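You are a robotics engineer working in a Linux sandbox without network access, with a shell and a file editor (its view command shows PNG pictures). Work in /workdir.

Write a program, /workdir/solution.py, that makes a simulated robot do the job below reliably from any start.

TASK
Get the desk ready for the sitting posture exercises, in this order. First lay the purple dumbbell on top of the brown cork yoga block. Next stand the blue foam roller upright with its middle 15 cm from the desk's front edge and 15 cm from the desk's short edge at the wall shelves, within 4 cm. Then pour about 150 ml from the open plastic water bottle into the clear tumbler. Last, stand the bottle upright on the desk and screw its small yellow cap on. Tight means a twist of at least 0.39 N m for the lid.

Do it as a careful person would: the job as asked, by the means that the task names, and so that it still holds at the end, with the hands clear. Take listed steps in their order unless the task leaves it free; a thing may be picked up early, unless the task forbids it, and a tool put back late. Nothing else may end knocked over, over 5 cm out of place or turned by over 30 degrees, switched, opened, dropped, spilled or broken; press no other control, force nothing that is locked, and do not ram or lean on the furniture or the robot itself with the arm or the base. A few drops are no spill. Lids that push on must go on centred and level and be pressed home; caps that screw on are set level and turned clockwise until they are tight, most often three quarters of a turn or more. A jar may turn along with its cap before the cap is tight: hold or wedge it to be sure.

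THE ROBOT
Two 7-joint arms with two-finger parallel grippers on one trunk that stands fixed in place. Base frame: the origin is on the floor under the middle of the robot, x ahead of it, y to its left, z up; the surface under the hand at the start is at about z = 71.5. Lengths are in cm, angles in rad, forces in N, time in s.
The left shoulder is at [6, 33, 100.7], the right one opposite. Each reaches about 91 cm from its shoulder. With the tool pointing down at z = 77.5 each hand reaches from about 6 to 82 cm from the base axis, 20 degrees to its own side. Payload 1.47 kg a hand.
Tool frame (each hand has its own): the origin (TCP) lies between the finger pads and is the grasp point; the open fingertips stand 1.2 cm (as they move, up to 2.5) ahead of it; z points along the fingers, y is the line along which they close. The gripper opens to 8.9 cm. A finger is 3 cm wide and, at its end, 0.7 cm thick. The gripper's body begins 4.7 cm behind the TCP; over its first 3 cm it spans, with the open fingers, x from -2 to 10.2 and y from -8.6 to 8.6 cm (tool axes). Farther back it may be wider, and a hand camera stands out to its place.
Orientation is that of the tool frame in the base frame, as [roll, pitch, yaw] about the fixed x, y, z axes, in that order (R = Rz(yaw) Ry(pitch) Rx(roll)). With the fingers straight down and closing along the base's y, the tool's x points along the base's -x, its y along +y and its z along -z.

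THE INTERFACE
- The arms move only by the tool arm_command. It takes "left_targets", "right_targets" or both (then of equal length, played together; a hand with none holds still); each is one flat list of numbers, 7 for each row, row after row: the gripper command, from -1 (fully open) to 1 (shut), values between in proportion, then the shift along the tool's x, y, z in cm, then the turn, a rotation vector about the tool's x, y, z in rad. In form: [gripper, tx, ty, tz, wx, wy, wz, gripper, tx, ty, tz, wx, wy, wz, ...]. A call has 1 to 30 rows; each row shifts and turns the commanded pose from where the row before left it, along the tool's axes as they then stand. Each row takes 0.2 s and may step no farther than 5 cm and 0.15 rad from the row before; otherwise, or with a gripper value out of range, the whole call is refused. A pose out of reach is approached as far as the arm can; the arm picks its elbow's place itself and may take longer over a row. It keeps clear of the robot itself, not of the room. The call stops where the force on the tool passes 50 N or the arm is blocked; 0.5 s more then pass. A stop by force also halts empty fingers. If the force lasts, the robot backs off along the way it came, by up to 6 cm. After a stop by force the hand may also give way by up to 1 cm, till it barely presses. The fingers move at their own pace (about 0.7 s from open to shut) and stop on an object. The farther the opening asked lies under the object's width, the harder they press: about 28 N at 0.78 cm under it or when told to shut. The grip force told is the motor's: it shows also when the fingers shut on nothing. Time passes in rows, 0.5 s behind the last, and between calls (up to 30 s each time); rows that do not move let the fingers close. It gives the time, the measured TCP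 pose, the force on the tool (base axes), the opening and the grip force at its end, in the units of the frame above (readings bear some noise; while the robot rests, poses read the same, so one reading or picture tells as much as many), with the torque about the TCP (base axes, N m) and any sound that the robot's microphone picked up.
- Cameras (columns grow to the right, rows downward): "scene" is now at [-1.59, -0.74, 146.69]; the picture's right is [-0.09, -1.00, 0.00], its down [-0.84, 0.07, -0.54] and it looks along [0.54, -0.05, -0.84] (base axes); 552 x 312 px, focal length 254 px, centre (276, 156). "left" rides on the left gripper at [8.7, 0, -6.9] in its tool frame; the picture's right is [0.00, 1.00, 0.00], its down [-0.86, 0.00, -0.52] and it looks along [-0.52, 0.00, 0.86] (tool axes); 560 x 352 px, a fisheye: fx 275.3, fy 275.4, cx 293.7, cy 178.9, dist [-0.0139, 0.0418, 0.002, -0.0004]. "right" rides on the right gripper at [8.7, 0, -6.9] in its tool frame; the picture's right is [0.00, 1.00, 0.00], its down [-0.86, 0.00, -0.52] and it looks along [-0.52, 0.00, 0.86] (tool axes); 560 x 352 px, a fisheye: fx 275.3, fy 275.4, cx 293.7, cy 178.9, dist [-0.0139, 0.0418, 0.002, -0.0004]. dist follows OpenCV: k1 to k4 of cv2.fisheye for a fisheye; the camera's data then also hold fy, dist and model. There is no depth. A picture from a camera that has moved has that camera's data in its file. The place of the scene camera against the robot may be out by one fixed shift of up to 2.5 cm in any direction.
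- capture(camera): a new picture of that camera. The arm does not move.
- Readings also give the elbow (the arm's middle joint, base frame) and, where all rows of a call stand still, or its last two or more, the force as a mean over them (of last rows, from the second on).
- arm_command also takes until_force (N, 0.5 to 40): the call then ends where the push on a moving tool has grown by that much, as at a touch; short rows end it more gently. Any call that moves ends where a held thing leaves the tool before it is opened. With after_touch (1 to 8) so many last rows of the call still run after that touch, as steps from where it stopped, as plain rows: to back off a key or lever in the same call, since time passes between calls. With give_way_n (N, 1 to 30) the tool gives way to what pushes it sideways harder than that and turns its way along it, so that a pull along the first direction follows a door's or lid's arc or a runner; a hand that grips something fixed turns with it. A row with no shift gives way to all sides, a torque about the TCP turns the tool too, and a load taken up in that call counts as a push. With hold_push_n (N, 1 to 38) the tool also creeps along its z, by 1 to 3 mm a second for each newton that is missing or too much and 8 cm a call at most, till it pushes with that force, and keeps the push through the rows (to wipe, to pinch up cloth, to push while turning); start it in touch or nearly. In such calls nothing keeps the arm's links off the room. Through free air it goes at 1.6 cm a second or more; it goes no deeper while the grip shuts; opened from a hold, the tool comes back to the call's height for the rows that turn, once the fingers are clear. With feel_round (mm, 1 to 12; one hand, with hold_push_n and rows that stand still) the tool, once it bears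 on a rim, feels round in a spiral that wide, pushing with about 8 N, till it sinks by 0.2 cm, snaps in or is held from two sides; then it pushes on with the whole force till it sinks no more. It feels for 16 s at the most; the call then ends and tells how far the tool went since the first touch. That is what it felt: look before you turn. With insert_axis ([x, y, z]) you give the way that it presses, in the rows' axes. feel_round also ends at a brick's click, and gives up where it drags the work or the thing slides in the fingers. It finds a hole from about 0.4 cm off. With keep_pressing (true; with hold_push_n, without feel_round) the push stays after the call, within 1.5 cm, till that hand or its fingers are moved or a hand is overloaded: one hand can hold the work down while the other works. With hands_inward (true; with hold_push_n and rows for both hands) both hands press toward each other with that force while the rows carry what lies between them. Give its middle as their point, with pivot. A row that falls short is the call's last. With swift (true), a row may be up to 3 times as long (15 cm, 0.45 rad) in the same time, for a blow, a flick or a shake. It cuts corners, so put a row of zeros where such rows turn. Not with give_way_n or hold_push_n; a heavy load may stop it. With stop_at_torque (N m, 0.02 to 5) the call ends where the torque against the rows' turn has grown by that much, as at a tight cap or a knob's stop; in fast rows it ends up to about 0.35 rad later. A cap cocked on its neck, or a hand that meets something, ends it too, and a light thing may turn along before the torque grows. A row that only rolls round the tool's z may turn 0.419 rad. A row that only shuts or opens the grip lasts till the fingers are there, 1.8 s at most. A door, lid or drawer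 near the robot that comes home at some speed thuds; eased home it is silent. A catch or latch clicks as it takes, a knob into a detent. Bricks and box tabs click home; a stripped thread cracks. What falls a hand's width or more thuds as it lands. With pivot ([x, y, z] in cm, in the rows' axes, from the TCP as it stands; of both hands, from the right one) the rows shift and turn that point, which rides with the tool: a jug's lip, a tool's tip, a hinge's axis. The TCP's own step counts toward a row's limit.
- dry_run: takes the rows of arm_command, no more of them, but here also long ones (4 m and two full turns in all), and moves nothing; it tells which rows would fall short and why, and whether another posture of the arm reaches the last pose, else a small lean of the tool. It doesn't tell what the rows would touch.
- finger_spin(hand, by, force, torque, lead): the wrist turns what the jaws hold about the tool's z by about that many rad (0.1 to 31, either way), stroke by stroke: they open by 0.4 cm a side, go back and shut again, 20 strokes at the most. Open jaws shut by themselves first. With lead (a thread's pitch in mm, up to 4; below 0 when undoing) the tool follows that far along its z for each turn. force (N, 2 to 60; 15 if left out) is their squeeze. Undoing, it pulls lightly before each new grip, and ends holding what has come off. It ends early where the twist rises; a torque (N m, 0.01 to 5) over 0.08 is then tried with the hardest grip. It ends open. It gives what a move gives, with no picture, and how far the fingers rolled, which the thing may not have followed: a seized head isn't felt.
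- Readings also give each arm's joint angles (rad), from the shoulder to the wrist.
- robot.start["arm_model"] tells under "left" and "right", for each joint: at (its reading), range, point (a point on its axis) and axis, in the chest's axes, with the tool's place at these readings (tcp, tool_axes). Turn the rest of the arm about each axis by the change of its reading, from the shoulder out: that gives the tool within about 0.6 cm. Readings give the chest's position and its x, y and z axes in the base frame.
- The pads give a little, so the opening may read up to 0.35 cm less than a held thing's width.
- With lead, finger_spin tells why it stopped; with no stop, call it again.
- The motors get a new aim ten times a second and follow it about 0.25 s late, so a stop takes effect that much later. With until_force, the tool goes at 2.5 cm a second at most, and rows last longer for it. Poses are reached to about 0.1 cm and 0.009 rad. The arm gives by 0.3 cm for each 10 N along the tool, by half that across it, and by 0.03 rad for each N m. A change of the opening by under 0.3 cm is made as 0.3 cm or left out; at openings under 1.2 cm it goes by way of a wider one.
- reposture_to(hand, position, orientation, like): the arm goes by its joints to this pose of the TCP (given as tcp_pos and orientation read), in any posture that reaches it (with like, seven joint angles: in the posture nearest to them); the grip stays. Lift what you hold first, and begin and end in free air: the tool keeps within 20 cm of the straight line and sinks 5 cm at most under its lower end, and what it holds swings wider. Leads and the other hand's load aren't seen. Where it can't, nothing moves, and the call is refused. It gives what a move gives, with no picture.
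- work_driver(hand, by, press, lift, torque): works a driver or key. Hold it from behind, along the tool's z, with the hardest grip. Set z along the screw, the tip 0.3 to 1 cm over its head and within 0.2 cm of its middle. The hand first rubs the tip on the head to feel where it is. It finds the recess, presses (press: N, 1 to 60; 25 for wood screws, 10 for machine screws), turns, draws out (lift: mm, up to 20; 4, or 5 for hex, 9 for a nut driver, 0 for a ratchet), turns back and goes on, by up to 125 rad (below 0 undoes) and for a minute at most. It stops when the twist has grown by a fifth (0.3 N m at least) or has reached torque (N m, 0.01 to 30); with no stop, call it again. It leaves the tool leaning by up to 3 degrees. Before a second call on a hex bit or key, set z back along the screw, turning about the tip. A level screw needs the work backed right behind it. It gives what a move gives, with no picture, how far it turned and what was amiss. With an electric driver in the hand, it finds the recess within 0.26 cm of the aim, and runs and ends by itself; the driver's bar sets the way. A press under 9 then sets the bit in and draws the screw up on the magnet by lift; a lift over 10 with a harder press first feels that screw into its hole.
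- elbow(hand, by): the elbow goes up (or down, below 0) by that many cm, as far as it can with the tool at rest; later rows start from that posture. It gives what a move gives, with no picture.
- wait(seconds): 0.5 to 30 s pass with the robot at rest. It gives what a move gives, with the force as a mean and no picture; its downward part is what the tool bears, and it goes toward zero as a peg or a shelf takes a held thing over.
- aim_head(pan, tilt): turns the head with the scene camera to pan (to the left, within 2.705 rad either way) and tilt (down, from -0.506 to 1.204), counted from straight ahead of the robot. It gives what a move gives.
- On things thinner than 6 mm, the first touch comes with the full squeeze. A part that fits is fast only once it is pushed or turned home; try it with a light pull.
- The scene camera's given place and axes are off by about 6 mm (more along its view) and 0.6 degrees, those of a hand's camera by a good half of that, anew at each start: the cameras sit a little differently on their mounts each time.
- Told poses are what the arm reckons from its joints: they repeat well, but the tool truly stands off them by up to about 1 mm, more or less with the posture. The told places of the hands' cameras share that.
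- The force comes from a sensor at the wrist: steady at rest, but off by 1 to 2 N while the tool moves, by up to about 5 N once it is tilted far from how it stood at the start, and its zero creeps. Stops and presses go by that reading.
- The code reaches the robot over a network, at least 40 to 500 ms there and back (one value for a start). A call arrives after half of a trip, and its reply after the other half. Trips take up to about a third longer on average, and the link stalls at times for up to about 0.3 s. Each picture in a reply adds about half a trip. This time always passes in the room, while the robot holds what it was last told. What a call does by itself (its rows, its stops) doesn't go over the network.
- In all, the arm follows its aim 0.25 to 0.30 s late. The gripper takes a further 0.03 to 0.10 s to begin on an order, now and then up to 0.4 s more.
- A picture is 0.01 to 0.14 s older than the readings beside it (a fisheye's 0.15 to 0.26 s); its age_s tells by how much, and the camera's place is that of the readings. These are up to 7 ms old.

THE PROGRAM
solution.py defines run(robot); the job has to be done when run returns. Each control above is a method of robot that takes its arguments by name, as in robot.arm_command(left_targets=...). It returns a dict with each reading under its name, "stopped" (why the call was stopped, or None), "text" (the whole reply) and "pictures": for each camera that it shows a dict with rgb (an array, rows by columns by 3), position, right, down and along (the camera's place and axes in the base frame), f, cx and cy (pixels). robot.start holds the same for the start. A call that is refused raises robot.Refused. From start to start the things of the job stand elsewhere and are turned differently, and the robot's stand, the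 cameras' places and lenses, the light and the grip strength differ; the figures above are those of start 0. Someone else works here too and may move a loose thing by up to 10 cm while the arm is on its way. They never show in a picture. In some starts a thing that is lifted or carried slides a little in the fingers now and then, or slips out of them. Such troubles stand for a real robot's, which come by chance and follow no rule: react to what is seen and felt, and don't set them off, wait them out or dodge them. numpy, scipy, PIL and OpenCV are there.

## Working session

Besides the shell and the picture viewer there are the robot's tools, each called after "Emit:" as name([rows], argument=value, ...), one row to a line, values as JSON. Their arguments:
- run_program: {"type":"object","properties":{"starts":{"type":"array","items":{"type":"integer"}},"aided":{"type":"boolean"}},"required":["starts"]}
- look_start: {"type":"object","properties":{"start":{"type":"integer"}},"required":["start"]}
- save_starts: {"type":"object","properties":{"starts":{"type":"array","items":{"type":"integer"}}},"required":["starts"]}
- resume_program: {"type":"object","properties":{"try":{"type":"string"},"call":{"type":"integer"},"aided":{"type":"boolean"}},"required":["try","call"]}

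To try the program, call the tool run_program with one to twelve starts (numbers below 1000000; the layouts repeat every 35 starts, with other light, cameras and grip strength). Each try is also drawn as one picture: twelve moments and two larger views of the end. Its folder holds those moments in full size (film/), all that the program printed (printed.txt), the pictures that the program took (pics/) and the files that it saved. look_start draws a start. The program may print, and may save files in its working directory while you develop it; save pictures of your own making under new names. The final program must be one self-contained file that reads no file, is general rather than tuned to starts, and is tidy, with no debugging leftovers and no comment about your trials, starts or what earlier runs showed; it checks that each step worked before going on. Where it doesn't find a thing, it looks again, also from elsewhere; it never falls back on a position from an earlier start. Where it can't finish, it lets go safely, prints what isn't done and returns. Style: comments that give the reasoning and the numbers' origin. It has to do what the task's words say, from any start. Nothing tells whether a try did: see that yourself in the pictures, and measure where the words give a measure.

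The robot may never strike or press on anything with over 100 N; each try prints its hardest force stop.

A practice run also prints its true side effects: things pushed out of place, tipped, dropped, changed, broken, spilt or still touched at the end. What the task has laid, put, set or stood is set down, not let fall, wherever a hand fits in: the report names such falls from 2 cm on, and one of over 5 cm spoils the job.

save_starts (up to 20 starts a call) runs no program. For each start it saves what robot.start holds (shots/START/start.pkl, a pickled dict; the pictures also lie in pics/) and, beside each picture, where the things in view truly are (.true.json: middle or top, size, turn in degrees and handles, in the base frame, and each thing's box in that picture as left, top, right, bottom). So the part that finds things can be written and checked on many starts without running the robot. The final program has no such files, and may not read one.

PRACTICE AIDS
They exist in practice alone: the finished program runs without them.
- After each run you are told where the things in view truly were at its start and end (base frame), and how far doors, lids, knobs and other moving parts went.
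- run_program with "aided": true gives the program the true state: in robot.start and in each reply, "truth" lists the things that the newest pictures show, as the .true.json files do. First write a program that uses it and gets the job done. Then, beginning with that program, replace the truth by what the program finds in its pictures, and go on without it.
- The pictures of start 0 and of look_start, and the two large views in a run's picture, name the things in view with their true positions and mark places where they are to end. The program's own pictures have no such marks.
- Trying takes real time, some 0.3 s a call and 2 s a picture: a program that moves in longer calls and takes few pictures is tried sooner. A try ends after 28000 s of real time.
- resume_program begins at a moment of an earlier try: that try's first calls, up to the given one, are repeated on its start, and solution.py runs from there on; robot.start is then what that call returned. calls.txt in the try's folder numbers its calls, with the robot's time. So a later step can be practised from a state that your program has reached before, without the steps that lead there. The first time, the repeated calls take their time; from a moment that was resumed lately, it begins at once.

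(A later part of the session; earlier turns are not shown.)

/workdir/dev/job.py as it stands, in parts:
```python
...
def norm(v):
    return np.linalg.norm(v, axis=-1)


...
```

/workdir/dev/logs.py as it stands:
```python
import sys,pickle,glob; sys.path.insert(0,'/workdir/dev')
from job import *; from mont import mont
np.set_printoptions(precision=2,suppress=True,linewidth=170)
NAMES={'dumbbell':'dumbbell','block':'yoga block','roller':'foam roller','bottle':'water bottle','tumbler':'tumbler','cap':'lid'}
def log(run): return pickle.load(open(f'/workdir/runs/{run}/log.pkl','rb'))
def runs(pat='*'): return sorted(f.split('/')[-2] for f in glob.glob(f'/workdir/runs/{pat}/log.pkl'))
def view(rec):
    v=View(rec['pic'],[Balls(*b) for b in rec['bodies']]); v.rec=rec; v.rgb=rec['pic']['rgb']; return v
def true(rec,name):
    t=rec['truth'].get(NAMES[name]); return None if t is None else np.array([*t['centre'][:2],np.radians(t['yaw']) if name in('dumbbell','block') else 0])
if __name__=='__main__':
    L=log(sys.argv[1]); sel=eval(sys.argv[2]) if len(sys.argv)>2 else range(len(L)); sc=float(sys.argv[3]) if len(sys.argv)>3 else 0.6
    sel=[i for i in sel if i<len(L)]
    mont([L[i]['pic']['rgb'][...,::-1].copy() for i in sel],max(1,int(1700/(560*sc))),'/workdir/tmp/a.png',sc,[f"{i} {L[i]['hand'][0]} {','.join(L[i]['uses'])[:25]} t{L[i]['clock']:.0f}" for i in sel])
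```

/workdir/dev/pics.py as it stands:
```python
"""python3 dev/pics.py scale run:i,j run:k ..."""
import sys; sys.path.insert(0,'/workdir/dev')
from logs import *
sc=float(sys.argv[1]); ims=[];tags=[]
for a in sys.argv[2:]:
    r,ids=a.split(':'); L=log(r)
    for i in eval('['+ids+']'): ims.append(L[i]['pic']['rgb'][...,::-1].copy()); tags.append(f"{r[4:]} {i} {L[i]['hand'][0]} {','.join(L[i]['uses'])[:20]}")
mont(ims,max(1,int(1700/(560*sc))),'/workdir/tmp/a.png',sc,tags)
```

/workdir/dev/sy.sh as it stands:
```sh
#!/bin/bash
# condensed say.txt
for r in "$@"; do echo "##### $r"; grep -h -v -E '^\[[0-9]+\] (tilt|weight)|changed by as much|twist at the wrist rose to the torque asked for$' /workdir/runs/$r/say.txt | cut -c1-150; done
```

Emit:
run_program(starts=[28,30,33,1003,1016,1031,1000,1007,1011,1024,1022,1005], aided=true)

```text
start 28: the program ran to its end; ended at 331 s after 229 calls; force stops 0; side effects: none; picture: runs/033_start28/film.png
truly, at the start (base frame, cm): dumbbell middle [33.2, 14.0, 74.1], turned -146.0 degrees; yoga block middle [73.5, 42.0, 75.2], turned -9.0 degrees; foam roller middle [32.6, 41.2, 86.5], turned 30.0 degrees; desk top [66.5, -25.0, 71.5], turned -90.0 degrees; water bottle middle [40.3, -3.9, 82.1], turned 64.0 degrees; tumbler middle [39.6, -26.0, 76.1], turned 55.0 degrees; hourglass middle [68.5, -20.5, 77.7], turned -90.0 degrees; start key middle [55.7, -14.5, 75.1], slid to -0.0 (shut 0.0, open 0.2); face cloth middle [66.1, -42.1, 71.8], its own corners [[50.6, -26.3, 71.8], [50.3, -56.5, 71.8], [80.7, -57.3, 71.8], [80.9, -27.1, 71.8]], 100% lying open; massage ball middle [61.0, 17.0, 75.2], turned -90.0 degrees; stretch timer middle [57.0, -10.0, 73.3], turned -90.0 degrees; timer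 dial middle [57.5, -6.5, 75.9], turned to 0.0 degrees (shut 0.0, open 270.0); left pedal middle [67.0, -68.8, 89.6], turned to -0.0 degrees (shut 0.0, open 360.0); massage ball middle [61.0, 9.0, 75.2], turned -90.0 degrees; ball tray middle [61.0, 13.0, 73.0], turned -90.0 degrees; lid middle [29.0, 0.0, 72.1], turned -90.0 degrees
truly, at the end (base frame, cm): dumbbell middle [73.8, 42.3, 81.6], turned -8.0 degrees; yoga block middle [73.5, 42.0, 75.2], turned -9.0 degrees; foam roller middle [39.2, 36.1, 86.5], turned 30.0 degrees; desk top [66.5, -25.0, 71.5], turned -90.0 degrees; water bottle middle [44.9, -11.0, 82.1], turned 124.0 degrees; tumbler middle [39.6, -26.0, 76.1], turned 55.0 degrees; lid middle [44.9, -11.0, 92.5], turned -17.0 degrees; timer dial middle [57.5, -6.5, 75.9], turned to 0.0 degrees (shut 0.0, open 270.0); massage ball middle [61.0, 9.0, 75.2], turned -90.0 degrees; stretch timer middle [57.0, -10.0, 73.3], turned -90.0 degrees; start key middle [55.7, -14.5, 75.1], slid to -0.0 (shut 0.0, open 0.2); massage ball middle [61.0, 17.0, 75.2], turned -90.0 degrees; ball tray middle [61.0, 13.0, 73.0], turned -90.0 degrees; hourglass middle [68.5, -20.5, 77.7], turned -90.0 degrees; resistance tube grip middle [69.8, 19.6, 72.8], turned -90.0 degrees; resistance tube middle [78.8, 5.7, 72.1]
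truly, parts that move: start key slides from 0 (shut) to 2 (open) mm: -0 at the start, -0 to -0 on the way, -0 at the end; timer dial turns from 0 (shut) to 270 (open) degrees: 0 at the start, 0 to 0 on the way, 0 at the end; left pedal turns from 0 (shut) to 360 (open) degrees: -0 at the start, -0 to -0 on the way, -0 at the end
screw 4.485 True the twist at the wrist rose to the torque asked for
The job is done.

start 30: the program ran to its end; ended at 311 s after 204 calls; force stops 0; side effects: none; picture: runs/033_start30/film.png
truly, at the start (base frame, cm): dumbbell middle [41.4, -3.9, 74.1], turned -160.0 degrees; yoga block middle [62.0, 26.0, 75.2], turned -90.0 degrees; foam roller middle [45.7, 14.9, 86.5], turned -101.0 degrees; desk top [66.5, -35.0, 71.5], turned -90.0 degrees; water bottle middle [43.9, -21.8, 82.1], turned 21.0 degrees; tumbler middle [28.5, -22.6, 76.1], turned 153.0 degrees; massage ball middle [61.0, 7.0, 75.2], turned -90.0 degrees
truly, at the end (base frame, cm): dumbbell middle [62.3, 25.6, 81.6], turned -92.0 degrees; yoga block middle [62.0, 26.0, 75.2], turned -90.0 degrees; foam roller middle [39.1, 25.0, 86.5], turned -101.0 degrees; desk top [66.5, -35.0, 71.5], turned -90.0 degrees; water bottle middle [45.8, -17.7, 82.1], turned 40.0 degrees; tumbler middle [28.5, -22.6, 76.1], turned 153.0 degrees; lid middle [45.8, -17.7, 92.5], turned 0.0 degrees; massage ball middle [61.0, -1.0, 75.2], turned -90.0 degrees; timer dial middle [57.5, -16.5, 75.9], turned to 0.0 degrees (shut 0.0, open 270.0); massage ball middle [61.0, 7.0, 75.2], turned -90.0 degrees; ball tray middle [61.0, 3.0, 73.0], turned -90.0 degrees; stretch timer middle [57.0, -20.0, 73.3], turned -90.0 degrees; start key middle [55.7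, -24.5, 75.1], slid to -0.0 (shut 0.0, open 0.2); resistance tube grip middle [69.8, 9.6, 72.8], turned -90.0 degrees; hourglass middle [68.5, -30.5, 77.7], turned -90.0 degrees; resistance tube middle [78.8, -4.3, 72.1]
truly, parts that move: timer dial turns from 0 (shut) to 270 (open) degrees: 0 at the start, 0 to 0 on the way, 0 at the end; start key slides from 0 (shut) to 2 (open) mm: -0 at the start, -0 to -0 on the way, -0 at the end
screw 3.84 True the twist at the wrist rose to the torque asked for
The job is done.

start 33: the program ran to its end; ended at 310 s after 218 calls; force stops 0; side effects: none; picture: runs/033_start33/film.png
truly, at the start (base frame, cm): dumbbell middle [54.2, 5.5, 74.1], turned 88.0 degrees; yoga block middle [84.5, 26.5, 75.2], turned -171.0 degrees; foam roller middle [35.3, 16.7, 86.5], turned 11.0 degrees; desk top [71.5, -35.0, 71.5], turned -90.0 degrees; water bottle middle [51.5, -15.4, 82.1], turned 79.0 degrees; tumbler middle [43.2, -37.0, 76.1], turned 158.0 degrees; start key middle [60.7, -24.5, 75.1], slid to -0.0 (shut 0.0, open 0.2); hourglass middle [73.5, -30.5, 77.7], turned -90.0 degrees; timer dial middle [62.5, -16.5, 75.9], turned to 0.0 degrees (shut 0.0, open 270.0); stretch timer middle [62.0, -20.0, 73.3], turned -90.0 degrees
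truly, at the end (base frame, cm): yoga block middle [84.5, 26.5, 75.2], turned -171.0 degrees; foam roller middle [43.9, 25.5, 86.5], turned 7.0 degrees; desk top [71.5, -35.0, 71.5], turned -90.0 degrees; water bottle middle [46.2, -22.1, 82.1], turned 68.0 degrees; tumbler middle [43.2, -37.0, 76.1], turned 159.0 degrees; lid middle [46.2, -22.1, 92.5], turned -21.0 degrees; start key middle [60.7, -24.5, 75.1], slid to -0.0 (shut 0.0, open 0.2); timer dial middle [62.5, -16.5, 75.9], turned to 0.0 degrees (shut 0.0, open 270.0); stretch timer middle [62.0, -20.0, 73.3], turned -90.0 degrees; hourglass middle [73.5, -30.5, 77.7], turned -90.0 degrees; massage ball middle [66.0, -1.0, 75.2], turned -90.0 degrees; ball tray middle [66.0, 3.0, 73.0], turned -90.0 degrees; massage ball middle [66.0, 7.0, 75.2], turned -90.0 degrees
truly, parts that move: start key slides from 0 (shut) to 2 (open) mm: -0 at the start, -0 to -0 on the way, -0 at the end; timer dial turns from 0 (shut) to 270 (open) degrees: 0 at the start, 0 to 0 on the way, 0 at the end; left pedal turns from 0 (shut) to 360 (open) degrees: -0 at the start, -0 to -0 on the way, -0 at the end
screw 4.416 True the twist at the wrist rose to the torque asked for
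The job is done.

start 1003: the program ran to its end; ended at 361 s after 209 calls; force stops 0; side effects: none; picture: runs/033_start1003/film.png
truly, at the start (base frame, cm): dumbbell middle [32.0, -2.0, 74.1], turned 0.0 degrees; yoga block middle [60.3, 30.1, 75.2], turned 129.0 degrees; foam roller middle [29.6, 14.1, 86.5], turned -65.0 degrees; desk top [61.5, -35.0, 71.5], turned -90.0 degrees; water bottle middle [41.2, -21.2, 82.1], turned 31.0 degrees; tumbler middle [25.8, -23.3, 76.1], turned -25.0 degrees; hourglass middle [63.5, -30.5, 77.7], turned -90.0 degrees; start key middle [50.7, -24.5, 75.1], slid to -0.0 (shut 0.0, open 0.2); timer dial middle [52.5, -16.5, 75.9], turned to 0.0 degrees (shut 0.0, open 270.0); stretch timer middle [52.0, -20.0, 73.3], turned -90.0 degrees; face cloth middle [61.1, -52.1, 71.8], its own corners [[45.6, -36.3, 71.8], [45.3, -66.5, 71.8], [75.7, -67.3, 71.8], [75.9, -37.1, 71.8]], 100% lying open; spray bottle trigger middle [95.0, -35.3, 94.0], turned to -0.0 degrees (shut 0.0, open 20.0); massage ball middle [56.0, 7.0, 75.2], turned -90.0 degrees; massage ball middle [56.0, -1.0, 75.2], turned -90.0 degrees
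truly, at the end (base frame, cm): yoga block middle [60.3, 30.1, 75.2], turned 129.0 degrees; foam roller middle [34.3, 24.9, 86.5], turned -63.0 degrees; desk top [61.5, -35.0, 71.5], turned -90.0 degrees; water bottle middle [41.8, -14.0, 82.1], turned 47.0 degrees; tumbler middle [25.8, -23.3, 76.1], turned -25.0 degrees; lid middle [41.8, -14.0, 92.5], turned -4.0 degrees; timer dial middle [52.5, -16.5, 75.9], turned to 0.0 degrees (shut 0.0, open 270.0); start key middle [50.7, -24.5, 75.1], slid to -0.0 (shut 0.0, open 0.2); stretch timer middle [52.0, -20.0, 73.3], turned -90.0 degrees; massage ball middle [56.0, -1.0, 75.2], turned -90.0 degrees; massage ball middle [56.0, 7.0, 75.2], turned -90.0 degrees; ball tray middle [56.0, 3.0, 73.0], turned -90.0 degrees; hourglass middle [63.5, -30.5, 77.7], turned -90.0 degrees; resistance tube grip middle [64.8, 9.6, 72.8], turned -90.0 degrees; resistance tube middle [73.8, -4.3, 72.1]
truly, parts that move: start key slides from 0 (shut) to 2 (open) mm: -0 at the start, -0 to -0 on the way, -0 at the end; timer dial turns from 0 (shut) to 270 (open) degrees: 0 at the start, 0 to 0 on the way, 0 at the end; spray bottle trigger turns from 0 (shut) to 20 (open) degrees: -0 at the start, -0 to -0 on the way, -0 at the end
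screw 4.416 True the twist at the wrist rose to the torque asked for
The job is done.

start 1016: the program ran to its end; ended at 373 s after 221 calls; force stops 0; side effects: none; picture: runs/033_start1016/film.png
truly, at the start (base frame, cm): dumbbell middle [44.2, 0.1, 74.1], turned -163.0 degrees; yoga block middle [74.1, 35.4, 75.2], turned -137.0 degrees; foam roller middle [45.7, 15.3, 86.5], turned -99.0 degrees; desk top [66.5, -30.0, 71.5], turned -90.0 degrees; water bottle middle [45.8, -10.5, 82.1], turned -88.0 degrees; tumbler middle [33.7, -44.8, 76.1], turned 41.0 degrees; start key middle [55.7, -19.5, 75.1], slid to -0.0 (shut 0.0, open 0.2); timer dial middle [57.4, -11.6, 75.9], turned to 0.0 degrees (shut 0.0, open 270.0); stretch timer middle [57.0, -15.0, 73.3], turned -90.0 degrees; massage ball middle [61.0, 12.0, 75.2], turned -90.0 degrees; lid middle [29.0, -5.0, 72.1], turned -90.0 degrees; hourglass middle [68.5, -25.5, 77.7], turned -90.0 degrees; massage ball middle [61.0, 4.0, 75.2], turned -90.0 degrees; ball tray middle [61.0, 8.0, 73.0], turned -90.0 degrees; resistance tube grip middle [69.8, 14.6, 72.8], turned -90.0 degrees
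truly, at the end (base frame, cm): dumbbell middle [74.9, 35.9, 81.6], turned -141.0 degrees; yoga block middle [74.1, 35.4, 75.2], turned -137.0 degrees; foam roller middle [39.3, 30.8, 86.5], turned -95.0 degrees; desk top [66.5, -30.0, 71.5], turned -90.0 degrees; water bottle middle [44.5, -14.8, 82.1], turned -64.0 degrees; tumbler middle [33.7, -44.8, 76.1], turned 41.0 degrees; lid middle [44.5, -14.8, 92.5], turned -37.0 degrees; timer dial middle [57.4, -11.6, 75.9], turned to 0.0 degrees (shut 0.0, open 270.0); start key middle [55.7, -19.5, 75.1], slid to -0.0 (shut 0.0, open 0.2); stretch timer middle [57.0, -15.0, 73.3], turned -90.0 degrees; massage ball middle [61.0, 4.0, 75.2], turned -90.0 degrees; hourglass middle [68.5, -25.5, 77.7], turned -90.0 degrees; massage ball middle [61.0, 12.0, 75.2], turned -90.0 degrees; ball tray middle [61.0, 8.0, 73.0], turned -90.0 degrees; resistance tube middle [78.8, 0.7, 72.1]; resistance tube grip middle [69.8, 14.6, 72.8], turned -90.0 degrees
truly, parts that move: start key slides from 0 (shut) to 2 (open) mm: -0 at the start, -0 to -0 on the way, -0 at the end; timer dial turns from 0 (shut) to 270 (open) degrees: 0 at the start, 0 to 0 on the way, 0 at the end; left pedal turns from 0 (shut) to 360 (open) degrees: -0 at the start, -0 to -0 on the way, -0 at the end
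screw 4.433 True the twist at the wrist rose to the torque asked for
The job is done.

start 1031: the program ran to its end; ended at 530 s after 298 calls; force stops 0; side effects: none; picture: runs/033_start1031/film.png
truly, at the start (base frame, cm): dumbbell middle [54.0, 3.2, 74.1], turned 99.0 degrees; yoga block middle [82.4, 33.0, 75.2], turned 179.0 degrees; foam roller middle [38.3, 18.0, 86.5], turned 28.0 degrees; desk top [71.5, -35.0, 71.5], turned -90.0 degrees; water bottle middle [33.7, -24.5, 82.1], turned -98.0 degrees; tumbler middle [45.5, -30.4, 76.1], turned -169.0 degrees; start key middle [60.7, -24.5, 75.1], slid to -0.0 (shut 0.0, open 0.2); lid middle [34.0, -10.0, 72.1], turned -90.0 degrees; timer dial middle [62.5, -16.5, 75.9], turned to 0.0 degrees (shut 0.0, open 270.0)
truly, at the end (base frame, cm): yoga block middle [82.4, 33.0, 75.2], turned 179.0 degrees; foam roller middle [43.8, 25.7, 86.5], turned 33.0 degrees; desk top [71.5, -35.0, 71.5], turned -90.0 degrees; water bottle middle [51.2, -19.9, 82.1], turned -52.0 degrees; tumbler middle [45.5, -30.4, 76.1], turned -169.0 degrees; lid middle [51.2, -19.9, 92.5], turned -38.0 degrees; timer dial middle [62.5, -16.5, 75.9], turned to 0.0 degrees (shut 0.0, open 270.0); start key middle [60.7, -24.5, 75.1], slid to -0.0 (shut 0.0, open 0.2); stretch timer middle [62.0, -20.0, 73.3], turned -90.0 degrees; massage ball middle [66.0, -1.0, 75.2], turned -90.0 degrees; hourglass middle [73.5, -30.5, 77.7], turned -90.0 degrees; ball tray middle [66.0, 3.0, 73.0], turned -90.0 degrees; massage ball middle [66.0, 7.0, 75.2], turned -90.0 degrees; resistance tube middle [83.8, -4.3, 72.1]; resistance tube grip middle [74.8, 9.6, 72.8], turned -90.0 degrees
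truly, parts that move: start key slides from 0 (shut) to 2 (open) mm: -0 at the start, -0 to -0 on the way, -0 at the end; timer dial turns from 0 (shut) to 270 (open) degrees: 0 at the start, 0 to 0 on the way, 0 at the end
stand_roller: the hand does not bear the roller; trying again
screw_cap_on: stopped in row 5 (right hand): the held thing left the tool; the commanded pose is now the measured one; trying again
screw 4.59 True the twist at the wrist rose to the torque asked for
The job is done.

start 1000: the program ran to its end; ended at 305 s after 210 calls; force stops 0; side effects: none; picture: runs/033_start1000/film.png
truly, at the start (base frame, cm): dumbbell middle [37.0, -2.0, 74.1], turned 0.0 degrees; yoga block middle [56.2, 30.8, 75.2], turned -84.0 degrees; foam roller middle [39.3, 15.4, 86.5], turned -92.0 degrees; desk top [66.5, -35.0, 71.5], turned -90.0 degrees; water bottle middle [36.3, -17.3, 82.1], turned 1.0 degrees; tumbler middle [30.8, -27.0, 76.1], turned 74.0 degrees; start key middle [55.7, -24.5, 75.1], slid to -0.0 (shut 0.0, open 0.2); timer dial middle [57.4, -16.6, 75.9], turned to 0.0 degrees (shut 0.0, open 270.0); stretch timer middle [57.0, -20.0, 73.3], turned -90.0 degrees; lid middle [29.0, -10.0, 72.1], turned -90.0 degrees; massage ball middle [61.0, 7.0, 75.2], turned -90.0 degrees; hourglass middle [68.5, -30.5, 77.7], turned -90.0 degrees; massage ball middle [61.0, -1.0, 75.2], turned -90.0 degrees
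truly, at the end (base frame, cm): dumbbell middle [55.8, 31.3, 81.6], turned 102.0 degrees; yoga block middle [56.2, 30.8, 75.2], turned -84.0 degrees; foam roller middle [39.1, 25.0, 86.5], turned -93.0 degrees; desk top [66.5, -35.0, 71.5], turned -90.0 degrees; water bottle middle [44.3, -17.1, 82.1], turned 64.0 degrees; tumbler middle [30.8, -27.0, 76.1], turned 74.0 degrees; lid middle [44.3, -17.1, 92.5], turned -14.0 degrees; timer dial middle [57.4, -16.6, 75.9], turned to 0.0 degrees (shut 0.0, open 270.0); start key middle [55.7, -24.5, 75.1], slid to -0.0 (shut 0.0, open 0.2); stretch timer middle [57.0, -20.0, 73.3], turned -90.0 degrees; massage ball middle [61.0, -1.0, 75.2], turned -90.0 degrees; massage ball middle [61.0, 7.0, 75.2], turned -90.0 degrees; ball tray middle [61.0, 3.0, 73.0], turned -90.0 degrees; hourglass middle [68.5, -30.5, 77.7], turned -90.0 degrees
truly, parts that move: start key slides from 0 (shut) to 2 (open) mm: -0 at the start, -0 to -0 on the way, -0 at the end; timer dial turns from 0 (shut) to 270 (open) degrees: 0 at the start, 0 to 0 on the way, 0 at the end
screw 3.892 True the twist at the wrist rose to the torque asked for
The job is done.

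start 1007: the program ran to its end; ended at 358 s after 212 calls; force stops 0; side effects: none; picture: runs/033_start1007/film.png
truly, at the start (base frame, cm): dumbbell middle [37.0, 3.0, 74.1], turned 0.0 degrees; yoga block middle [74.6, 36.0, 75.2], turned 38.0 degrees; foam roller middle [39.1, 16.6, 86.5], turned -115.0 degrees; desk top [66.5, -30.0, 71.5], turned -90.0 degrees; water bottle middle [38.1, -11.1, 82.1], turned -95.0 degrees; tumbler middle [28.4, -34.1, 76.1], turned 150.0 degrees; massage ball middle [61.0, 12.0, 75.2], turned -90.0 degrees; lid middle [29.0, -5.0, 72.1], turned -90.0 degrees; massage ball middle [61.0, 4.0, 75.2], turned -90.0 degrees
truly, at the end (base frame, cm): dumbbell middle [75.1, 35.7, 81.6], turned 41.0 degrees; yoga block middle [74.6, 36.0, 75.2], turned 38.0 degrees; foam roller middle [39.1, 30.5, 86.5], turned -120.0 degrees; desk top [66.5, -30.0, 71.5], turned -90.0 degrees; water bottle middle [38.4, -21.2, 82.1], turned -98.0 degrees; tumbler middle [28.4, -34.1, 76.1], turned 150.0 degrees; lid middle [38.4, -21.2, 92.5], turned 10.0 degrees; start key middle [55.7, -19.5, 75.1], slid to -0.0 (shut 0.0, open 0.2); timer dial middle [57.4, -11.6, 75.9], turned to 0.0 degrees (shut 0.0, open 270.0); stretch timer middle [57.0, -15.0, 73.3], turned -90.0 degrees; hourglass middle [68.5, -25.5, 77.7], turned -90.0 degrees; massage ball middle [61.0, 4.0, 75.2], turned -90.0 degrees; ball tray middle [61.0, 8.0, 73.0], turned -90.0 degrees; massage ball middle [61.0, 12.0, 75.2], turned -90.0 degrees; face cloth middle [66.1, -47.1, 71.8], its own corners [[50.6, -31.3, 71.8], [50.3, -61.5, 71.8], [80.7, -62.3, 71.8], [80.9, -32.1, 71.8]], 100% lying open
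truly, parts that move: timer dial turns from 0 (shut) to 270 (open) degrees: 0 at the start, 0 to 0 on the way, 0 at the end; start key slides from 0 (shut) to 2 (open) mm: -0 at the start, -0 to -0 on the way, -0 at the end
screw 4.224 True the twist at the wrist rose to the torque asked for
The job is done.

start 1011: the program ran to its end; ended at 377 s after 227 calls; force stops 0; side effects: none; picture: runs/033_start1011/film.png
truly, at the start (base frame, cm): dumbbell middle [42.0, 3.0, 74.1], turned 0.0 degrees; yoga block middle [65.5, 35.4, 75.2], turned 40.0 degrees; foam roller middle [43.2, 17.0, 86.5], turned 94.0 degrees; desk top [71.5, -30.0, 71.5], turned -90.0 degrees; water bottle middle [48.9, -6.2, 82.1], turned -88.0 degrees; tumbler middle [44.6, -42.6, 76.1], turned -144.0 degrees; lid middle [34.0, -5.0, 72.1], turned -90.0 degrees; start key middle [60.7, -19.5, 75.1], slid to -0.0 (shut 0.0, open 0.2)
truly, at the end (base frame, cm): dumbbell middle [65.5, 35.8, 81.6], turned 38.0 degrees; yoga block middle [65.5, 35.4, 75.2], turned 40.0 degrees; foam roller middle [44.0, 30.4, 86.5], turned 96.0 degrees; desk top [71.5, -30.0, 71.5], turned -90.0 degrees; water bottle middle [50.2, -12.5, 82.1], turned -38.0 degrees; tumbler middle [44.6, -42.6, 76.1], turned -144.0 degrees; lid middle [50.2, -12.5, 92.5], turned -13.0 degrees; timer dial middle [62.4, -11.6, 75.9], turned to 0.0 degrees (shut 0.0, open 270.0); massage ball middle [66.0, 4.0, 75.2], turned -90.0 degrees; stretch timer middle [62.0, -15.0, 73.3], turned -90.0 degrees; start key middle [60.7, -19.5, 75.1], slid to -0.0 (shut 0.0, open 0.2); massage ball middle [66.0, 12.0, 75.2], turned -90.0 degrees; ball tray middle [66.0, 8.0, 73.0], turned -90.0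 degrees; hourglass middle [73.5, -25.5, 77.7], turned -90.0 degrees; resistance tube grip middle [74.8, 14.6, 72.8], turned -90.0 degrees; resistance tube middle [83.8, 0.7, 72.1]
truly, parts that move: start key slides from 0 (shut) to 2 (open) mm: -0 at the start, -0 to -0 on the way, -0 at the end; timer dial turns from 0 (shut) to 270 (open) degrees: 0 at the start, 0 to 0 on the way, 0 at the end; left pedal turns from 0 (shut) to 360 (open) degrees: -0 at the start, -0 to -0 on the way, -0 at the end
screw 4.468 True the twist at the wrist rose to the torque asked for
The job is done.

start 1024: the program ran to its end; ended at 401 s after 218 calls; force stops 0; side effects: none; picture: runs/033_start1024/film.png
truly, at the start (base frame, cm): dumbbell middle [50.6, -2.4, 74.1], turned 1.0 degrees; yoga block middle [78.8, 32.1, 75.2], turned 179.0 degrees; foam roller middle [43.7, 20.3, 86.5], turned -80.0 degrees; desk top [71.5, -30.0, 71.5], turned -90.0 degrees; water bottle middle [46.6, -14.0, 82.1], turned -97.0 degrees; tumbler middle [33.9, -43.1, 76.1], turned 129.0 degrees; start key middle [60.7, -19.5, 75.1], slid to -0.0 (shut 0.0, open 0.2); hourglass middle [73.5, -25.5, 77.7], turned -90.0 degrees; timer dial middle [62.5, -11.5, 75.9], turned to 0.0 degrees (shut 0.0, open 270.0); stretch timer middle [62.0, -15.0, 73.3], turned -90.0 degrees; lid middle [34.0, -5.0, 72.1], turned -90.0 degrees; face cloth middle [71.1, -47.1, 71.8], its own corners [[55.6, -31.3, 71.8], [55.3, -61.5, 71.8], [85.7, -62.3, 71.8], [85.9, -32.1, 71.8]], 100% lying open
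truly, at the end (base frame, cm): dumbbell middle [79.2, 31.7, 81.6], turned -179.0 degrees; yoga block middle [78.8, 32.1, 75.2], turned 179.0 degrees; foam roller middle [43.8, 29.7, 86.5], turned -83.0 degrees; desk top [71.5, -30.0, 71.5], turned -90.0 degrees; water bottle middle [49.2, -30.3, 82.1], turned -120.0 degrees; tumbler middle [33.9, -43.1, 76.1], turned 129.0 degrees; lid middle [49.2, -30.3, 92.5], turned -66.0 degrees; start key middle [60.7, -19.5, 75.1], slid to -0.0 (shut 0.0, open 0.2); timer dial middle [62.5, -11.5, 75.9], turned to 0.0 degrees (shut 0.0, open 270.0); stretch timer middle [62.0, -15.0, 73.3], turned -90.0 degrees; hourglass middle [73.5, -25.5, 77.7], turned -90.0 degrees; massage ball middle [66.0, 4.0, 75.2], turned -90.0 degrees
truly, parts that move: start key slides from 0 (shut) to 2 (open) mm: -0 at the start, -0 to -0 on the way, -0 at the end; timer dial turns from 0 (shut) to 270 (open) degrees: 0 at the start, 0 to 0 on the way, 0 at the end; left pedal turns from 0 (shut) to 360 (open) degrees: -0 at the start, -0 to -0 on the way, -0 at the end
screw 4.241 True the twist at the wrist rose to the torque asked for
The job is done.

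start 1022: the program ran to its end; ended at 878 s after 484 calls; force stops 0; side effects: none; picture: runs/033_start1022/film.png
truly, at the start (base frame, cm): dumbbell middle [42.0, 3.0, 74.1], turned 0.0 degrees; yoga block middle [74.3, 33.2, 75.2], turned 168.0 degrees; foam roller middle [49.2, 15.0, 86.5], turned 172.0 degrees; desk top [71.5, -30.0, 71.5], turned -90.0 degrees; water bottle middle [42.7, -12.0, 82.1], turned -85.0 degrees; tumbler middle [45.9, -25.4, 76.1], turned 154.0 degrees; start key middle [60.7, -19.5, 75.1], slid to -0.0 (shut 0.0, open 0.2); lid middle [34.0, -5.0, 72.1], turned -90.0 degrees; timer dial middle [62.4, -11.6, 75.9], turned to 0.0 degrees (shut 0.0, open 270.0); stretch timer middle [62.0, -15.0, 73.3], turned -90.0 degrees
truly, at the end (base frame, cm): dumbbell middle [73.9, 35.9, 81.6], turned -13.0 degrees; yoga block middle [74.3, 33.2, 75.2], turned 168.0 degrees; foam roller middle [43.6, 30.3, 86.5], turned 172.0 degrees; desk top [71.5, -30.0, 71.5], turned -90.0 degrees; water bottle middle [47.5, -10.2, 82.1], turned -80.0 degrees; tumbler middle [45.9, -25.4, 76.1], turned 154.0 degrees; lid middle [47.5, -10.2, 92.5], turned -14.0 degrees; timer dial middle [62.4, -11.6, 75.9], turned to 0.0 degrees (shut 0.0, open 270.0); massage ball middle [66.0, 4.0, 75.2], turned -90.0 degrees; stretch timer middle [62.0, -15.0, 73.3], turned -90.0 degrees; start key middle [60.7, -19.5, 75.1], slid to -0.0 (shut 0.0, open 0.2); massage ball middle [66.0, 12.0, 75.2], turned -90.0 degrees; ball tray middle [66.0, 8.0, 73.0], turned -90.0 degrees; hourglass middle [73.5, -25.5, 77.7], turned -90.0 degrees; resistance tube grip middle [74.8, 14.6, 72.8], turned -90.0 degrees; resistance tube middle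 [83.8, 0.7, 72.1]
truly, parts that move: start key slides from 0 (shut) to 2 (open) mm: -0 at the start, -0 to -0 on the way, -0 at the end; timer dial turns from 0 (shut) to 270 (open) degrees: 0 at the start, 0 to 0 on the way, 0 at the end
screw_cap_on: the bottle had to be stood where both hands have room; trying again
screw_cap_on: the bottle had to be stood where both hands have room; trying again
screw_cap_on: the bottle had to be stood where both hands have room; trying again
screw_cap_on: the bottle had to be stood where both hands have room; trying again
screw_cap_on: the bottle had to be stood where both hands have room; trying again
screw_cap_on: the bottle had to be stood where both hands have room; trying again
screw_cap_on: the bottle had to be stood where both hands have room; trying again
screw 4.485 True the twist at the wrist rose to the torque asked for
The job is done.

start 1005: the program ran to its end; ended at 338 s after 228 calls; force stops 0; side effects: none; picture: runs/033_start1005/film.png
truly, at the start (base frame, cm): dumbbell middle [37.0, 3.0, 74.1], turned 0.0 degrees; yoga block middle [73.4, 36.1, 75.2], turned -41.0 degrees; foam roller middle [35.4, 18.0, 86.5], turned -48.0 degrees; desk top [66.5, -30.0, 71.5], turned -90.0 degrees; water bottle middle [42.3, -9.9, 82.1], turned 65.0 degrees; tumbler middle [34.6, -33.4, 76.1], turned 175.0 degrees; massage ball middle [61.0, 12.0, 75.2], turned -90.0 degrees; start key middle [55.7, -19.5, 75.1], slid to -0.0 (shut 0.0, open 0.2); massage ball middle [61.0, 4.0, 75.2], turned -90.0 degrees; ball tray middle [61.0, 8.0, 73.0], turned -90.0 degrees; hourglass middle [68.5, -25.5, 77.7], turned -90.0 degrees; timer dial middle [57.5, -11.6, 75.9], turned to 0.0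 degrees (shut 0.0, open 270.0); stretch timer middle [57.0, -15.0, 73.3], turned -90.0 degrees; lid middle [29.0, -5.0, 72.1], turned -90.0 degrees; resistance tube grip middle [69.8, 14.6, 72.8], turned -90.0 degrees; face cloth middle [66.1, -47.1, 71.8], its own corners [[50.6, -31.3, 71.8], [50.3, -61.5, 71.8], [80.7, -62.3, 71.8], [80.9, -32.1, 71.8]], 100% lying open
truly, at the end (base frame, cm): dumbbell middle [75.4, 35.9, 81.6], turned -45.0 degrees; yoga block middle [73.4, 36.1, 75.2], turned -41.0 degrees; foam roller middle [39.5, 30.5, 86.5], turned -55.0 degrees; desk top [66.5, -30.0, 71.5], turned -90.0 degrees; water bottle middle [46.2, -17.0, 82.1], turned 95.0 degrees; tumbler middle [34.6, -33.4, 76.1], turned 175.0 degrees; lid middle [46.2, -17.0, 92.5], turned -39.0 degrees; timer dial middle [57.5, -11.6, 75.9], turned to 0.0 degrees (shut 0.0, open 270.0); start key middle [55.7, -19.5, 75.1], slid to -0.0 (shut 0.0, open 0.2); stretch timer middle [57.0, -15.0, 73.3], turned -90.0 degrees; massage ball middle [61.0, 4.0, 75.2], turned -90.0 degrees; massage ball middle [61.0, 12.0, 75.2], turned -90.0 degrees; ball tray middle [61.0, 8.0, 73.0], turned -90.0 degrees
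truly, parts that move: start key slides from 0 (shut) to 2 (open) mm: -0 at the start, -0 to -0 on the way, -0 at the end; timer dial turns from 0 (shut) to 270 (open) degrees: 0 at the start, 0 to 0 on the way, 0 at the end; left pedal turns from 0 (shut) to 360 (open) degrees: -0 at the start, -0 to -0 on the way, -0 at the end
screw 4.468 True the twist at the wrist rose to the torque asked for
The job is done.
```

```bash
cd /workdir; dev/sy.sh 033_start1022 033_start1031 033_start1005| grep -v -E 'seat (lip|above|lowered)|PRINT screw [0-9]'; grep 'flow None' runs/033*/say.txt | cut -c1-100; grep -E 'WRONG|NOT FOUND|MOVED|REFUSED|still|RIM' runs/033*/say.txt | cut -c1-150
```

```text
##### 033_start1022
[14] == lay_dumbbell
[22] faces rolled 0 true tilt 0 # 5 
[37] prepared LayDumbbell left cost 5.7 gap 1.1 [ -0.13   0.21  -0.06   0.22  -0.03   4.81 -17.62   0.  ]
[54] took dumbbell width 2.87 unloaded 0.08
[67] WRONG block [9] [0.04 2.57 0.72]
[70] MOVED block [74.34 35.77  2.94] [74.3  33.2   2.93]
[70] WRONG block [10] [-0.06  2.38  1.3 ]
[74] lowered to -0.01
[82] == stand_roller
[91] prepared StandRoller left cost 1.0 gap 2.5 [ 0.63 -0.24 -0.04  1.78  1.14  0.01  0.01]
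[103] took roller width 1.97 unloaded 0.2
[127] lowered to 0.1
[133] == pour
[154] prepared Pour right cost 2.9 gap 2.0 [-0.73  0.47 -0.93  1.34 -1.09  5.95]
[164] WRONG bottle [19] [ 0.99 -0.39  0.  ]
[172] took bottle width 5.92 unloaded 0.48 label 0.52
[229] adapt StandBottle None [ 0.76 -6.36 -0.02 -1.77 -0.9 ]
[238] lowered to 0.08
[245] == screw_cap_on
[260] prepared LiftBottle right cost 1.8 gap 2.0 [-1.14  0.47]
[263] WRONG bottle [61] [-0.71  0.8   0.  ]
[269] WRONG bottle [62] [ 0.24 -1.02  0.  ]
[277] took bottle width 5.92 unloaded 0.71 label 0.59
[279] adapt StandBottle None [ 0.37 -1.28 -0.    2.1   1.22]
[289] lowered to 0.09
PRINT screw_cap_on: the bottle had to be stood where both hands have room; trying again
[315] WRONG cap [69, 70, 71, 72, 73] [-0.55 -0.85  0.  ]
[335] prepared LiftBottle right cost 2.1 gap 2.0 [-1.16  0.47]
[344] WRONG bottle [76] [ 0.07 -1.03  0.  ]
[352] took bottle width 5.97 unloaded 0.52 label 0.63
[354] adapt StandBottle None [ 0.6   0.62  0.07 -0.42  0.81]
[363] lowered to 0.08
PRINT screw_cap_on: the bottle had to be stood where both hands have room; trying again
[405] prepared LiftBottle right cost 2.4 gap 2.0 [-1.12  0.47]
[414] WRONG bottle [90] [ 0.26 -1.09  0.  ]
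[422] took bottle width 5.92 unloaded 0.27 label 0.61
[424] adapt StandBottle None [ 3.26 -4.68 -0.23 -0.21  1.41]
[434] lowered to 0.09
PRINT screw_cap_on: the bottle had to be stood where both hands have room; trying again
[478] prepared LiftBottle right cost 2.0 gap 2.0 [-1.09  0.47]
[488] WRONG bottle [104] [ 0.06 -1.05  0.  ]
[496] took bottle width 6.0 unloaded 0.34 label 0.64
[498] adapt StandBottle None [-1.3   0.69 -0.17  0.3   1.01]
[506] lowered to -0.02
PRINT screw_cap_on: the bottle had to be stood where both hands have room; trying again
[549] prepared LiftBottle right cost 2.0 gap 2.0 [-1.08  0.47]
[558] WRONG bottle [118] [ 0.11 -1.09  0.  ]
[566] took bottle width 6.09 unloaded 0.29 label 0.65
[568] adapt StandBottle None [-1.57  4.3   0.17 -0.31 -1.11]
[577] lowered to 0.09
PRINT screw_cap_on: the bottle had to be stood where both hands have room; trying again
[600] WRONG cap [125, 126, 127, 128, 129] [-0.59 -0.82  0.  ]
[621] prepared LiftBottle right cost 2.3 gap 2.0 [-1.12  0.47]
[630] WRONG bottle [132] [ 0.14 -0.99  0.  ]
[639] took bottle width 6.09 unloaded 0.51 label 0.64
[641] adapt StandBottle None [ 0.17  0.78  0.07 -1.29  1.05]
[649] lowered to 0.09
PRINT screw_cap_on: the bottle had to be stood where both hands have room; trying again
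[674] WRONG cap [139, 140, 141, 142, 143] [-0.53 -0.87  0.  ]
[693] prepared LiftBottle right cost 2.3 gap 2.0 [-1.14  0.47]
[711] took bottle width 6.09 unloaded 0.51 label 0.66
[713] adapt StandBottle None [12.28 23.82  1.3  -3.45  2.24]
[731] lowered to -0.05
PRINT screw_cap_on: the bottle had to be stood where both hands have room; trying again
[773] prepared HoldBottle left cost 3.1 gap 2.0 [-1.37  0.47]
[791] took bottle width 5.89 unloaded 0.64 label 0.44
[807] took cap width 3.07 unloaded 0.39
[816] lowered to 0.11
[821] lowered to 0.61
[839] seat felt z 0.10 cap-bottle [-0.02  0.1  -0.  ] z 92.8 in hand [-0.54 -0.02  2.06] tilts 1 1
PRINT The job is done.
##### 033_start1031
[18] == lay_dumbbell
[27] faces rolled 0 true tilt 0 # 5 
[54] prepared LayDumbbell left cost 7.7 gap 1.2 [-0.56 -0.25 -0.26 -1.02  0.12  2.78  4.23  1.5 ]
[55] adapt LayDumbbell None [-0.73 -0.28 -0.31 -0.4   0.12  4.07  4.2   0.  ]
[72] took dumbbell width 2.88 unloaded 0.22
[90] lowered to -0.02
[98] == stand_roller
[111] prepared StandRoller left cost 0.9 gap 2.5 [-1.76  0.05  0.13  0.61  0.83 -0.01  0.  ]
[123] took roller width 1.99 unloaded 0.27
PRINT stand_roller: the hand does not bear the roller; trying again
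[171] prepared StandRoller left cost 0.9 gap 2.5 [ 1.67  0.17  0.05 -0.99 -1.42  0.   -0.01]
[184] took roller width 2.04 unloaded 0.14
[199] lowered to 0.05
[206] == pour
[230] prepared Pour left cost 4.0 gap 1.9 [-1.15  0.46  0.72  1.42  2.55  3.85]
[249] took bottle width 6.08 unloaded 0.09 label 0.45
[302] adapt StandBottle None [ 15.97  10.25  -0.03 -10.49   0.38]
[320] lowered to 0.15
[327] == screw_cap_on
[336] prepared HoldBottle left cost 2.2 gap 1.8 [-0.95  0.47]
[355] took bottle width 6.04 unloaded 0.2 label 0.5
[372] took cap width 3.17 unloaded 0.13
   [374] arm_command stopped in row 5 (right hand): the held thing left the tool; the commanded pose is now the
PRINT screw_cap_on: stopped in row 5 (right hand): the held thing left the tool; the commanded pose is now the measured one; trying again
[438] prepared HoldBottle left cost 4.8 gap 1.2 [-0.93  0.42]
[439] adapt HoldBottle None [-0.83  0.47]
[456] took bottle width 5.92 unloaded 0.39 label 0.44
[473] took cap width 3.12 unloaded 0.44
[485] lowered to -0.12
[491] lowered to -0.47
PRINT The job is done.
##### 033_start1005
[13] WRONG block [0, 1, 2, 3, 4] [ 1.94 -0.08  0.01]
[13] == lay_dumbbell
[21] faces rolled 0 true tilt 0 # 5 
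[40] prepared LayDumbbell left cost 6.2 gap 1.3 [ 0.42 -0.29  0.21 -1.57 -0.06  8.8  -5.72  0.  ]
[54] took dumbbell width 2.88 unloaded -0.1
[72] lowered to 0.04
[78] == stand_roller
[89] prepared StandRoller left cost 0.9 gap 2.5 [ 0.3  -0.25 -0.09 -0.11  0.71 -0.01  0.  ]
[100] took roller width 2.01 unloaded 0.13
[117] lowered to -0.1
[123] == pour
[148] prepared Pour left cost 4.9 gap 1.1 [-1.34  0.38 -0.21  1.55 -1.03  2.97]
[158] WRONG bottle [18] [0.7  0.95 0.  ]
[165] took bottle width 6.01 unloaded 0.15 label 0.62
[222] adapt StandBottle None [19.59  7.68  0.66  1.82  2.55]
[236] lowered to 0.1
[242] == screw_cap_on
[254] prepared HoldBottle left cost 2.5 gap 1.8 [-0.84  0.47]
[262] WRONG bottle [69] [0.45 1.23 0.  ]
[269] took bottle width 6.01 unloaded 0.33 label 0.64
[284] took cap width 3.13 unloaded 0.02
[295] lowered to 0.03
[300] lowered to 0.01
PRINT The job is done.
runs/033_start1000/say.txt:[186] tilt 89.6 ml 150 flow None level [4.9  0.06] # 54
runs/033_start1003/say.txt:[224] tilt 92.2 ml 169 flow None level [5.38 0.03] # 48
runs/033_start1005/say.txt:[208] tilt 86.5 ml 137 flow None level [4.58 0.06] # 55
runs/033_start1005/say.txt:[216] tilt 86.8 ml 155 flow None level [5.02 0.06] # 60
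runs/033_start1007/say.txt:[232] tilt 90.9 ml 150 flow None level [4.9  0.04] # 50
runs/033_start1011/say.txt:[238] tilt 90.9 ml 156 flow None level [5.06 0.06] # 62
runs/033_start1016/say.txt:[244] tilt 85.9 ml 148 flow None level [4.86 0.06] # 59
runs/033_start1022/say.txt:[224] tilt 89.3 ml 147 flow None level [4.82 0.08] # 56
runs/033_start1024/say.txt:[249] tilt 86.6 ml 145 flow None level [4.78 0.07] # 57
runs/033_start1031/say.txt:[296] tilt 89.6 ml 148 flow None level [4.86 0.06] # 56
runs/033_start28/say.txt:[208] tilt 89.9 ml 139 flow None level [4.62 0.08] # 55
runs/033_start28/say.txt:[216] tilt 90.1 ml 150 flow None level [4.9  0.09] # 60
runs/033_start30/say.txt:[199] tilt 89.1 ml 143 flow None level [4.74 0.05] # 48
runs/033_start33/say.txt:[189] tilt 92.3 ml 143 flow None level [4.74 0.06] # 56
runs/033_start1000/say.txt:[62] WRONG block [9] [-0.39  1.48  0.88]
runs/033_start1003/say.txt:REFUSED reposture_to it found no way there; nothing moved
runs/033_start1003/say.txt:REFUSED reposture_to it found no way there; nothing moved
runs/033_start1005/say.txt:[13] WRONG block [0, 1, 2, 3, 4] [ 1.94 -0.08  0.01]
runs/033_start1005/say.txt:[158] WRONG bottle [18] [0.7  0.95 0.  ]
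runs/033_start1005/say.txt:[262] WRONG bottle [69] [0.45 1.23 0.  ]
runs/033_start1011/say.txt:[72] WRONG block [9] [0.02 2.51 0.42]
runs/033_start1022/say.txt:[67] WRONG block [9] [0.04 2.57 0.72]
runs/033_start1022/say.txt:[70] MOVED block [74.34 35.77  2.94] [74.3  33.2   2.93]
runs/033_start1022/say.txt:[70] WRONG block [10] [-0.06  2.38  1.3 ]
runs/033_start1022/say.txt:[164] WRONG bottle [19] [ 0.99 -0.39  0.  ]
runs/033_start1022/say.txt:[263] WRONG bottle [61] [-0.71  0.8   0.  ]
runs/033_start1022/say.txt:[269] WRONG bottle [62] [ 0.24 -1.02  0.  ]
runs/033_start1022/say.txt:[315] WRONG cap [69, 70, 71, 72, 73] [-0.55 -0.85  0.  ]
runs/033_start1022/say.txt:[344] WRONG bottle [76] [ 0.07 -1.03  0.  ]
runs/033_start1022/say.txt:[414] WRONG bottle [90] [ 0.26 -1.09  0.  ]
runs/033_start1022/say.txt:[488] WRONG bottle [104] [ 0.06 -1.05  0.  ]
runs/033_start1022/say.txt:[558] WRONG bottle [118] [ 0.11 -1.09  0.  ]
runs/033_start1022/say.txt:[600] WRONG cap [125, 126, 127, 128, 129] [-0.59 -0.82  0.  ]
runs/033_start1022/say.txt:[630] WRONG bottle [132] [ 0.14 -0.99  0.  ]
runs/033_start1022/say.txt:[674] WRONG cap [139, 140, 141, 142, 143] [-0.53 -0.87  0.  ]
runs/033_start1024/say.txt:[80] WRONG block [9] [0.46 1.47 0.32]
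runs/033_start28/say.txt:[25] MOVED dumbbell [32.9  14.25  0.59] [36.4   9.2  -2.62]
runs/033_start28/say.txt:[69] WRONG block [10] [ 0.6   1.73 -0.66]
runs/033_start28/say.txt:[155] WRONG tumbler [16] [0.2  1.35 0.  ]
runs/033_start30/say.txt:[22] MOVED dumbbell [41.4  -4.12  0.35] [41.3  -9.2  -2.79]
runs/033_start30/say.txt:[22] WRONG dumbbell [5] [-0.24  5.49  0.16]
runs/033_start30/say.txt:[35] MOVED dumbbell [41.06 -3.71  0.35] [ 41.2  -10.8   -2.79]
runs/033_start30/say.txt:[153] WRONG bottle [17] [0.23 0.97 0.  ]
runs/033_start30/say.txt:[159] WRONG bottle [18] [-0.52 -1.1   0.  ]
runs/033_start30/say.txt:[237] WRONG bottle [55] [-0.39 -1.12  0.  ]
```

```bash
cd /workdir/dev; cat > t21.py <<'E'
from logs import *
L=log('033_start1022')
last=None
for r in L[55:]:
    b=r['at'].get('bottle')
    if last is None or norm(b-last)>1.5: print(r['i'],r['at'],r['corner']); last=b
E
python3 t21.py; cd ..; python3 dev/pics.py 1 033_start1022:9,10,73 033_start1011:9 033_start1005:2,3,4,9 032_start25:8
```

```text
55 {'roller': array([43.49, 29.88,  0.  ]), 'block': array([74.34, 35.77,  2.94]), 'dumbbell': array([74.28, 35.8 , -0.23]), 'bottle': array([ 42.72, -12.22,   0.  ]), 'tumbler': array([ 45.99, -25.19,   0.  ]), 'cap': array([33.4 , -5.78,  0.  ])} [28.09 45.03]
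59 {'roller': array([43.49, 29.88,  0.  ]), 'block': array([74.34, 35.77,  2.94]), 'dumbbell': array([74.28, 35.8 , -0.23]), 'bottle': array([ 35.19, -33.77,   0.  ]), 'tumbler': array([ 45.99, -25.19,   0.  ]), 'cap': array([33.4 , -5.78,  0.  ])} [28.09 45.03]
74 {'roller': array([43.49, 29.88,  0.  ]), 'block': array([74.34, 35.77,  2.94]), 'dumbbell': array([74.28, 35.8 , -0.23]), 'bottle': array([ 34.8 , -35.73,   0.  ]), 'tumbler': array([ 45.99, -25.19,   0.  ]), 'cap': array([33.45, -5.85,  0.  ])} [28.09 45.03]
89 {'roller': array([43.49, 29.88,  0.  ]), 'block': array([74.34, 35.77,  2.94]), 'dumbbell': array([74.28, 35.8 , -0.23]), 'bottle': array([ 35.04, -33.87,   0.  ]), 'tumbler': array([ 45.99, -25.19,   0.  ]), 'cap': array([33.43, -5.79,  0.  ])} [28.09 45.03]
96 {'roller': array([43.49, 29.88,  0.  ]), 'block': array([74.34, 35.77,  2.94]), 'dumbbell': array([74.28, 35.8 , -0.23]), 'bottle': array([ 38.7 , -39.47,   0.  ]), 'tumbler': array([ 45.99, -25.19,   0.  ]), 'cap': array([33.43, -5.79,  0.  ])} [28.09 45.03]
110 {'roller': array([43.49, 29.88,  0.  ]), 'block': array([74.34, 35.77,  2.94]), 'dumbbell': array([74.28, 35.8 , -0.23]), 'bottle': array([ 37.23, -38.96,   0.  ]), 'tumbler': array([ 45.99, -25.19,   0.  ]), 'cap': array([33.46, -5.83,  0.  ])} [28.09 45.03]
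124 {'roller': array([43.49, 29.88,  0.  ]), 'block': array([74.34, 35.77,  2.94]), 'dumbbell': array([74.28, 35.8 , -0.23]), 'bottle': array([ 35.58, -34.77,   0.  ]), 'tumbler': array([ 45.99, -25.19,   0.  ]), 'cap': array([33.45, -5.82,  0.  ])} [28.09 45.03]
145 {'roller': array([43.49, 29.88,  0.  ]), 'block': array([74.34, 35.77,  2.94]), 'dumbbell': array([74.28, 35.8 , -0.23]), 'bottle': array([ 34.97, -33.29,   0.  ]), 'tumbler': array([ 45.99, -25.19,   0.  ]), 'cap': array([33.47, -5.87,  0.  ])} [28.09 45.03]
156 {'roller': array([43.49, 29.88,  0.  ]), 'block': array([74.34, 35.77,  2.94]), 'dumbbell': array([74.28, 35.8 , -0.23]), 'bottle': array([ 47.62, -10.27,   0.  ]), 'tumbler': array([ 45.99, -25.19,   0.  ]), 'cap': array([33.47, -5.87,  0.  ])} [28.09 45.03]
```

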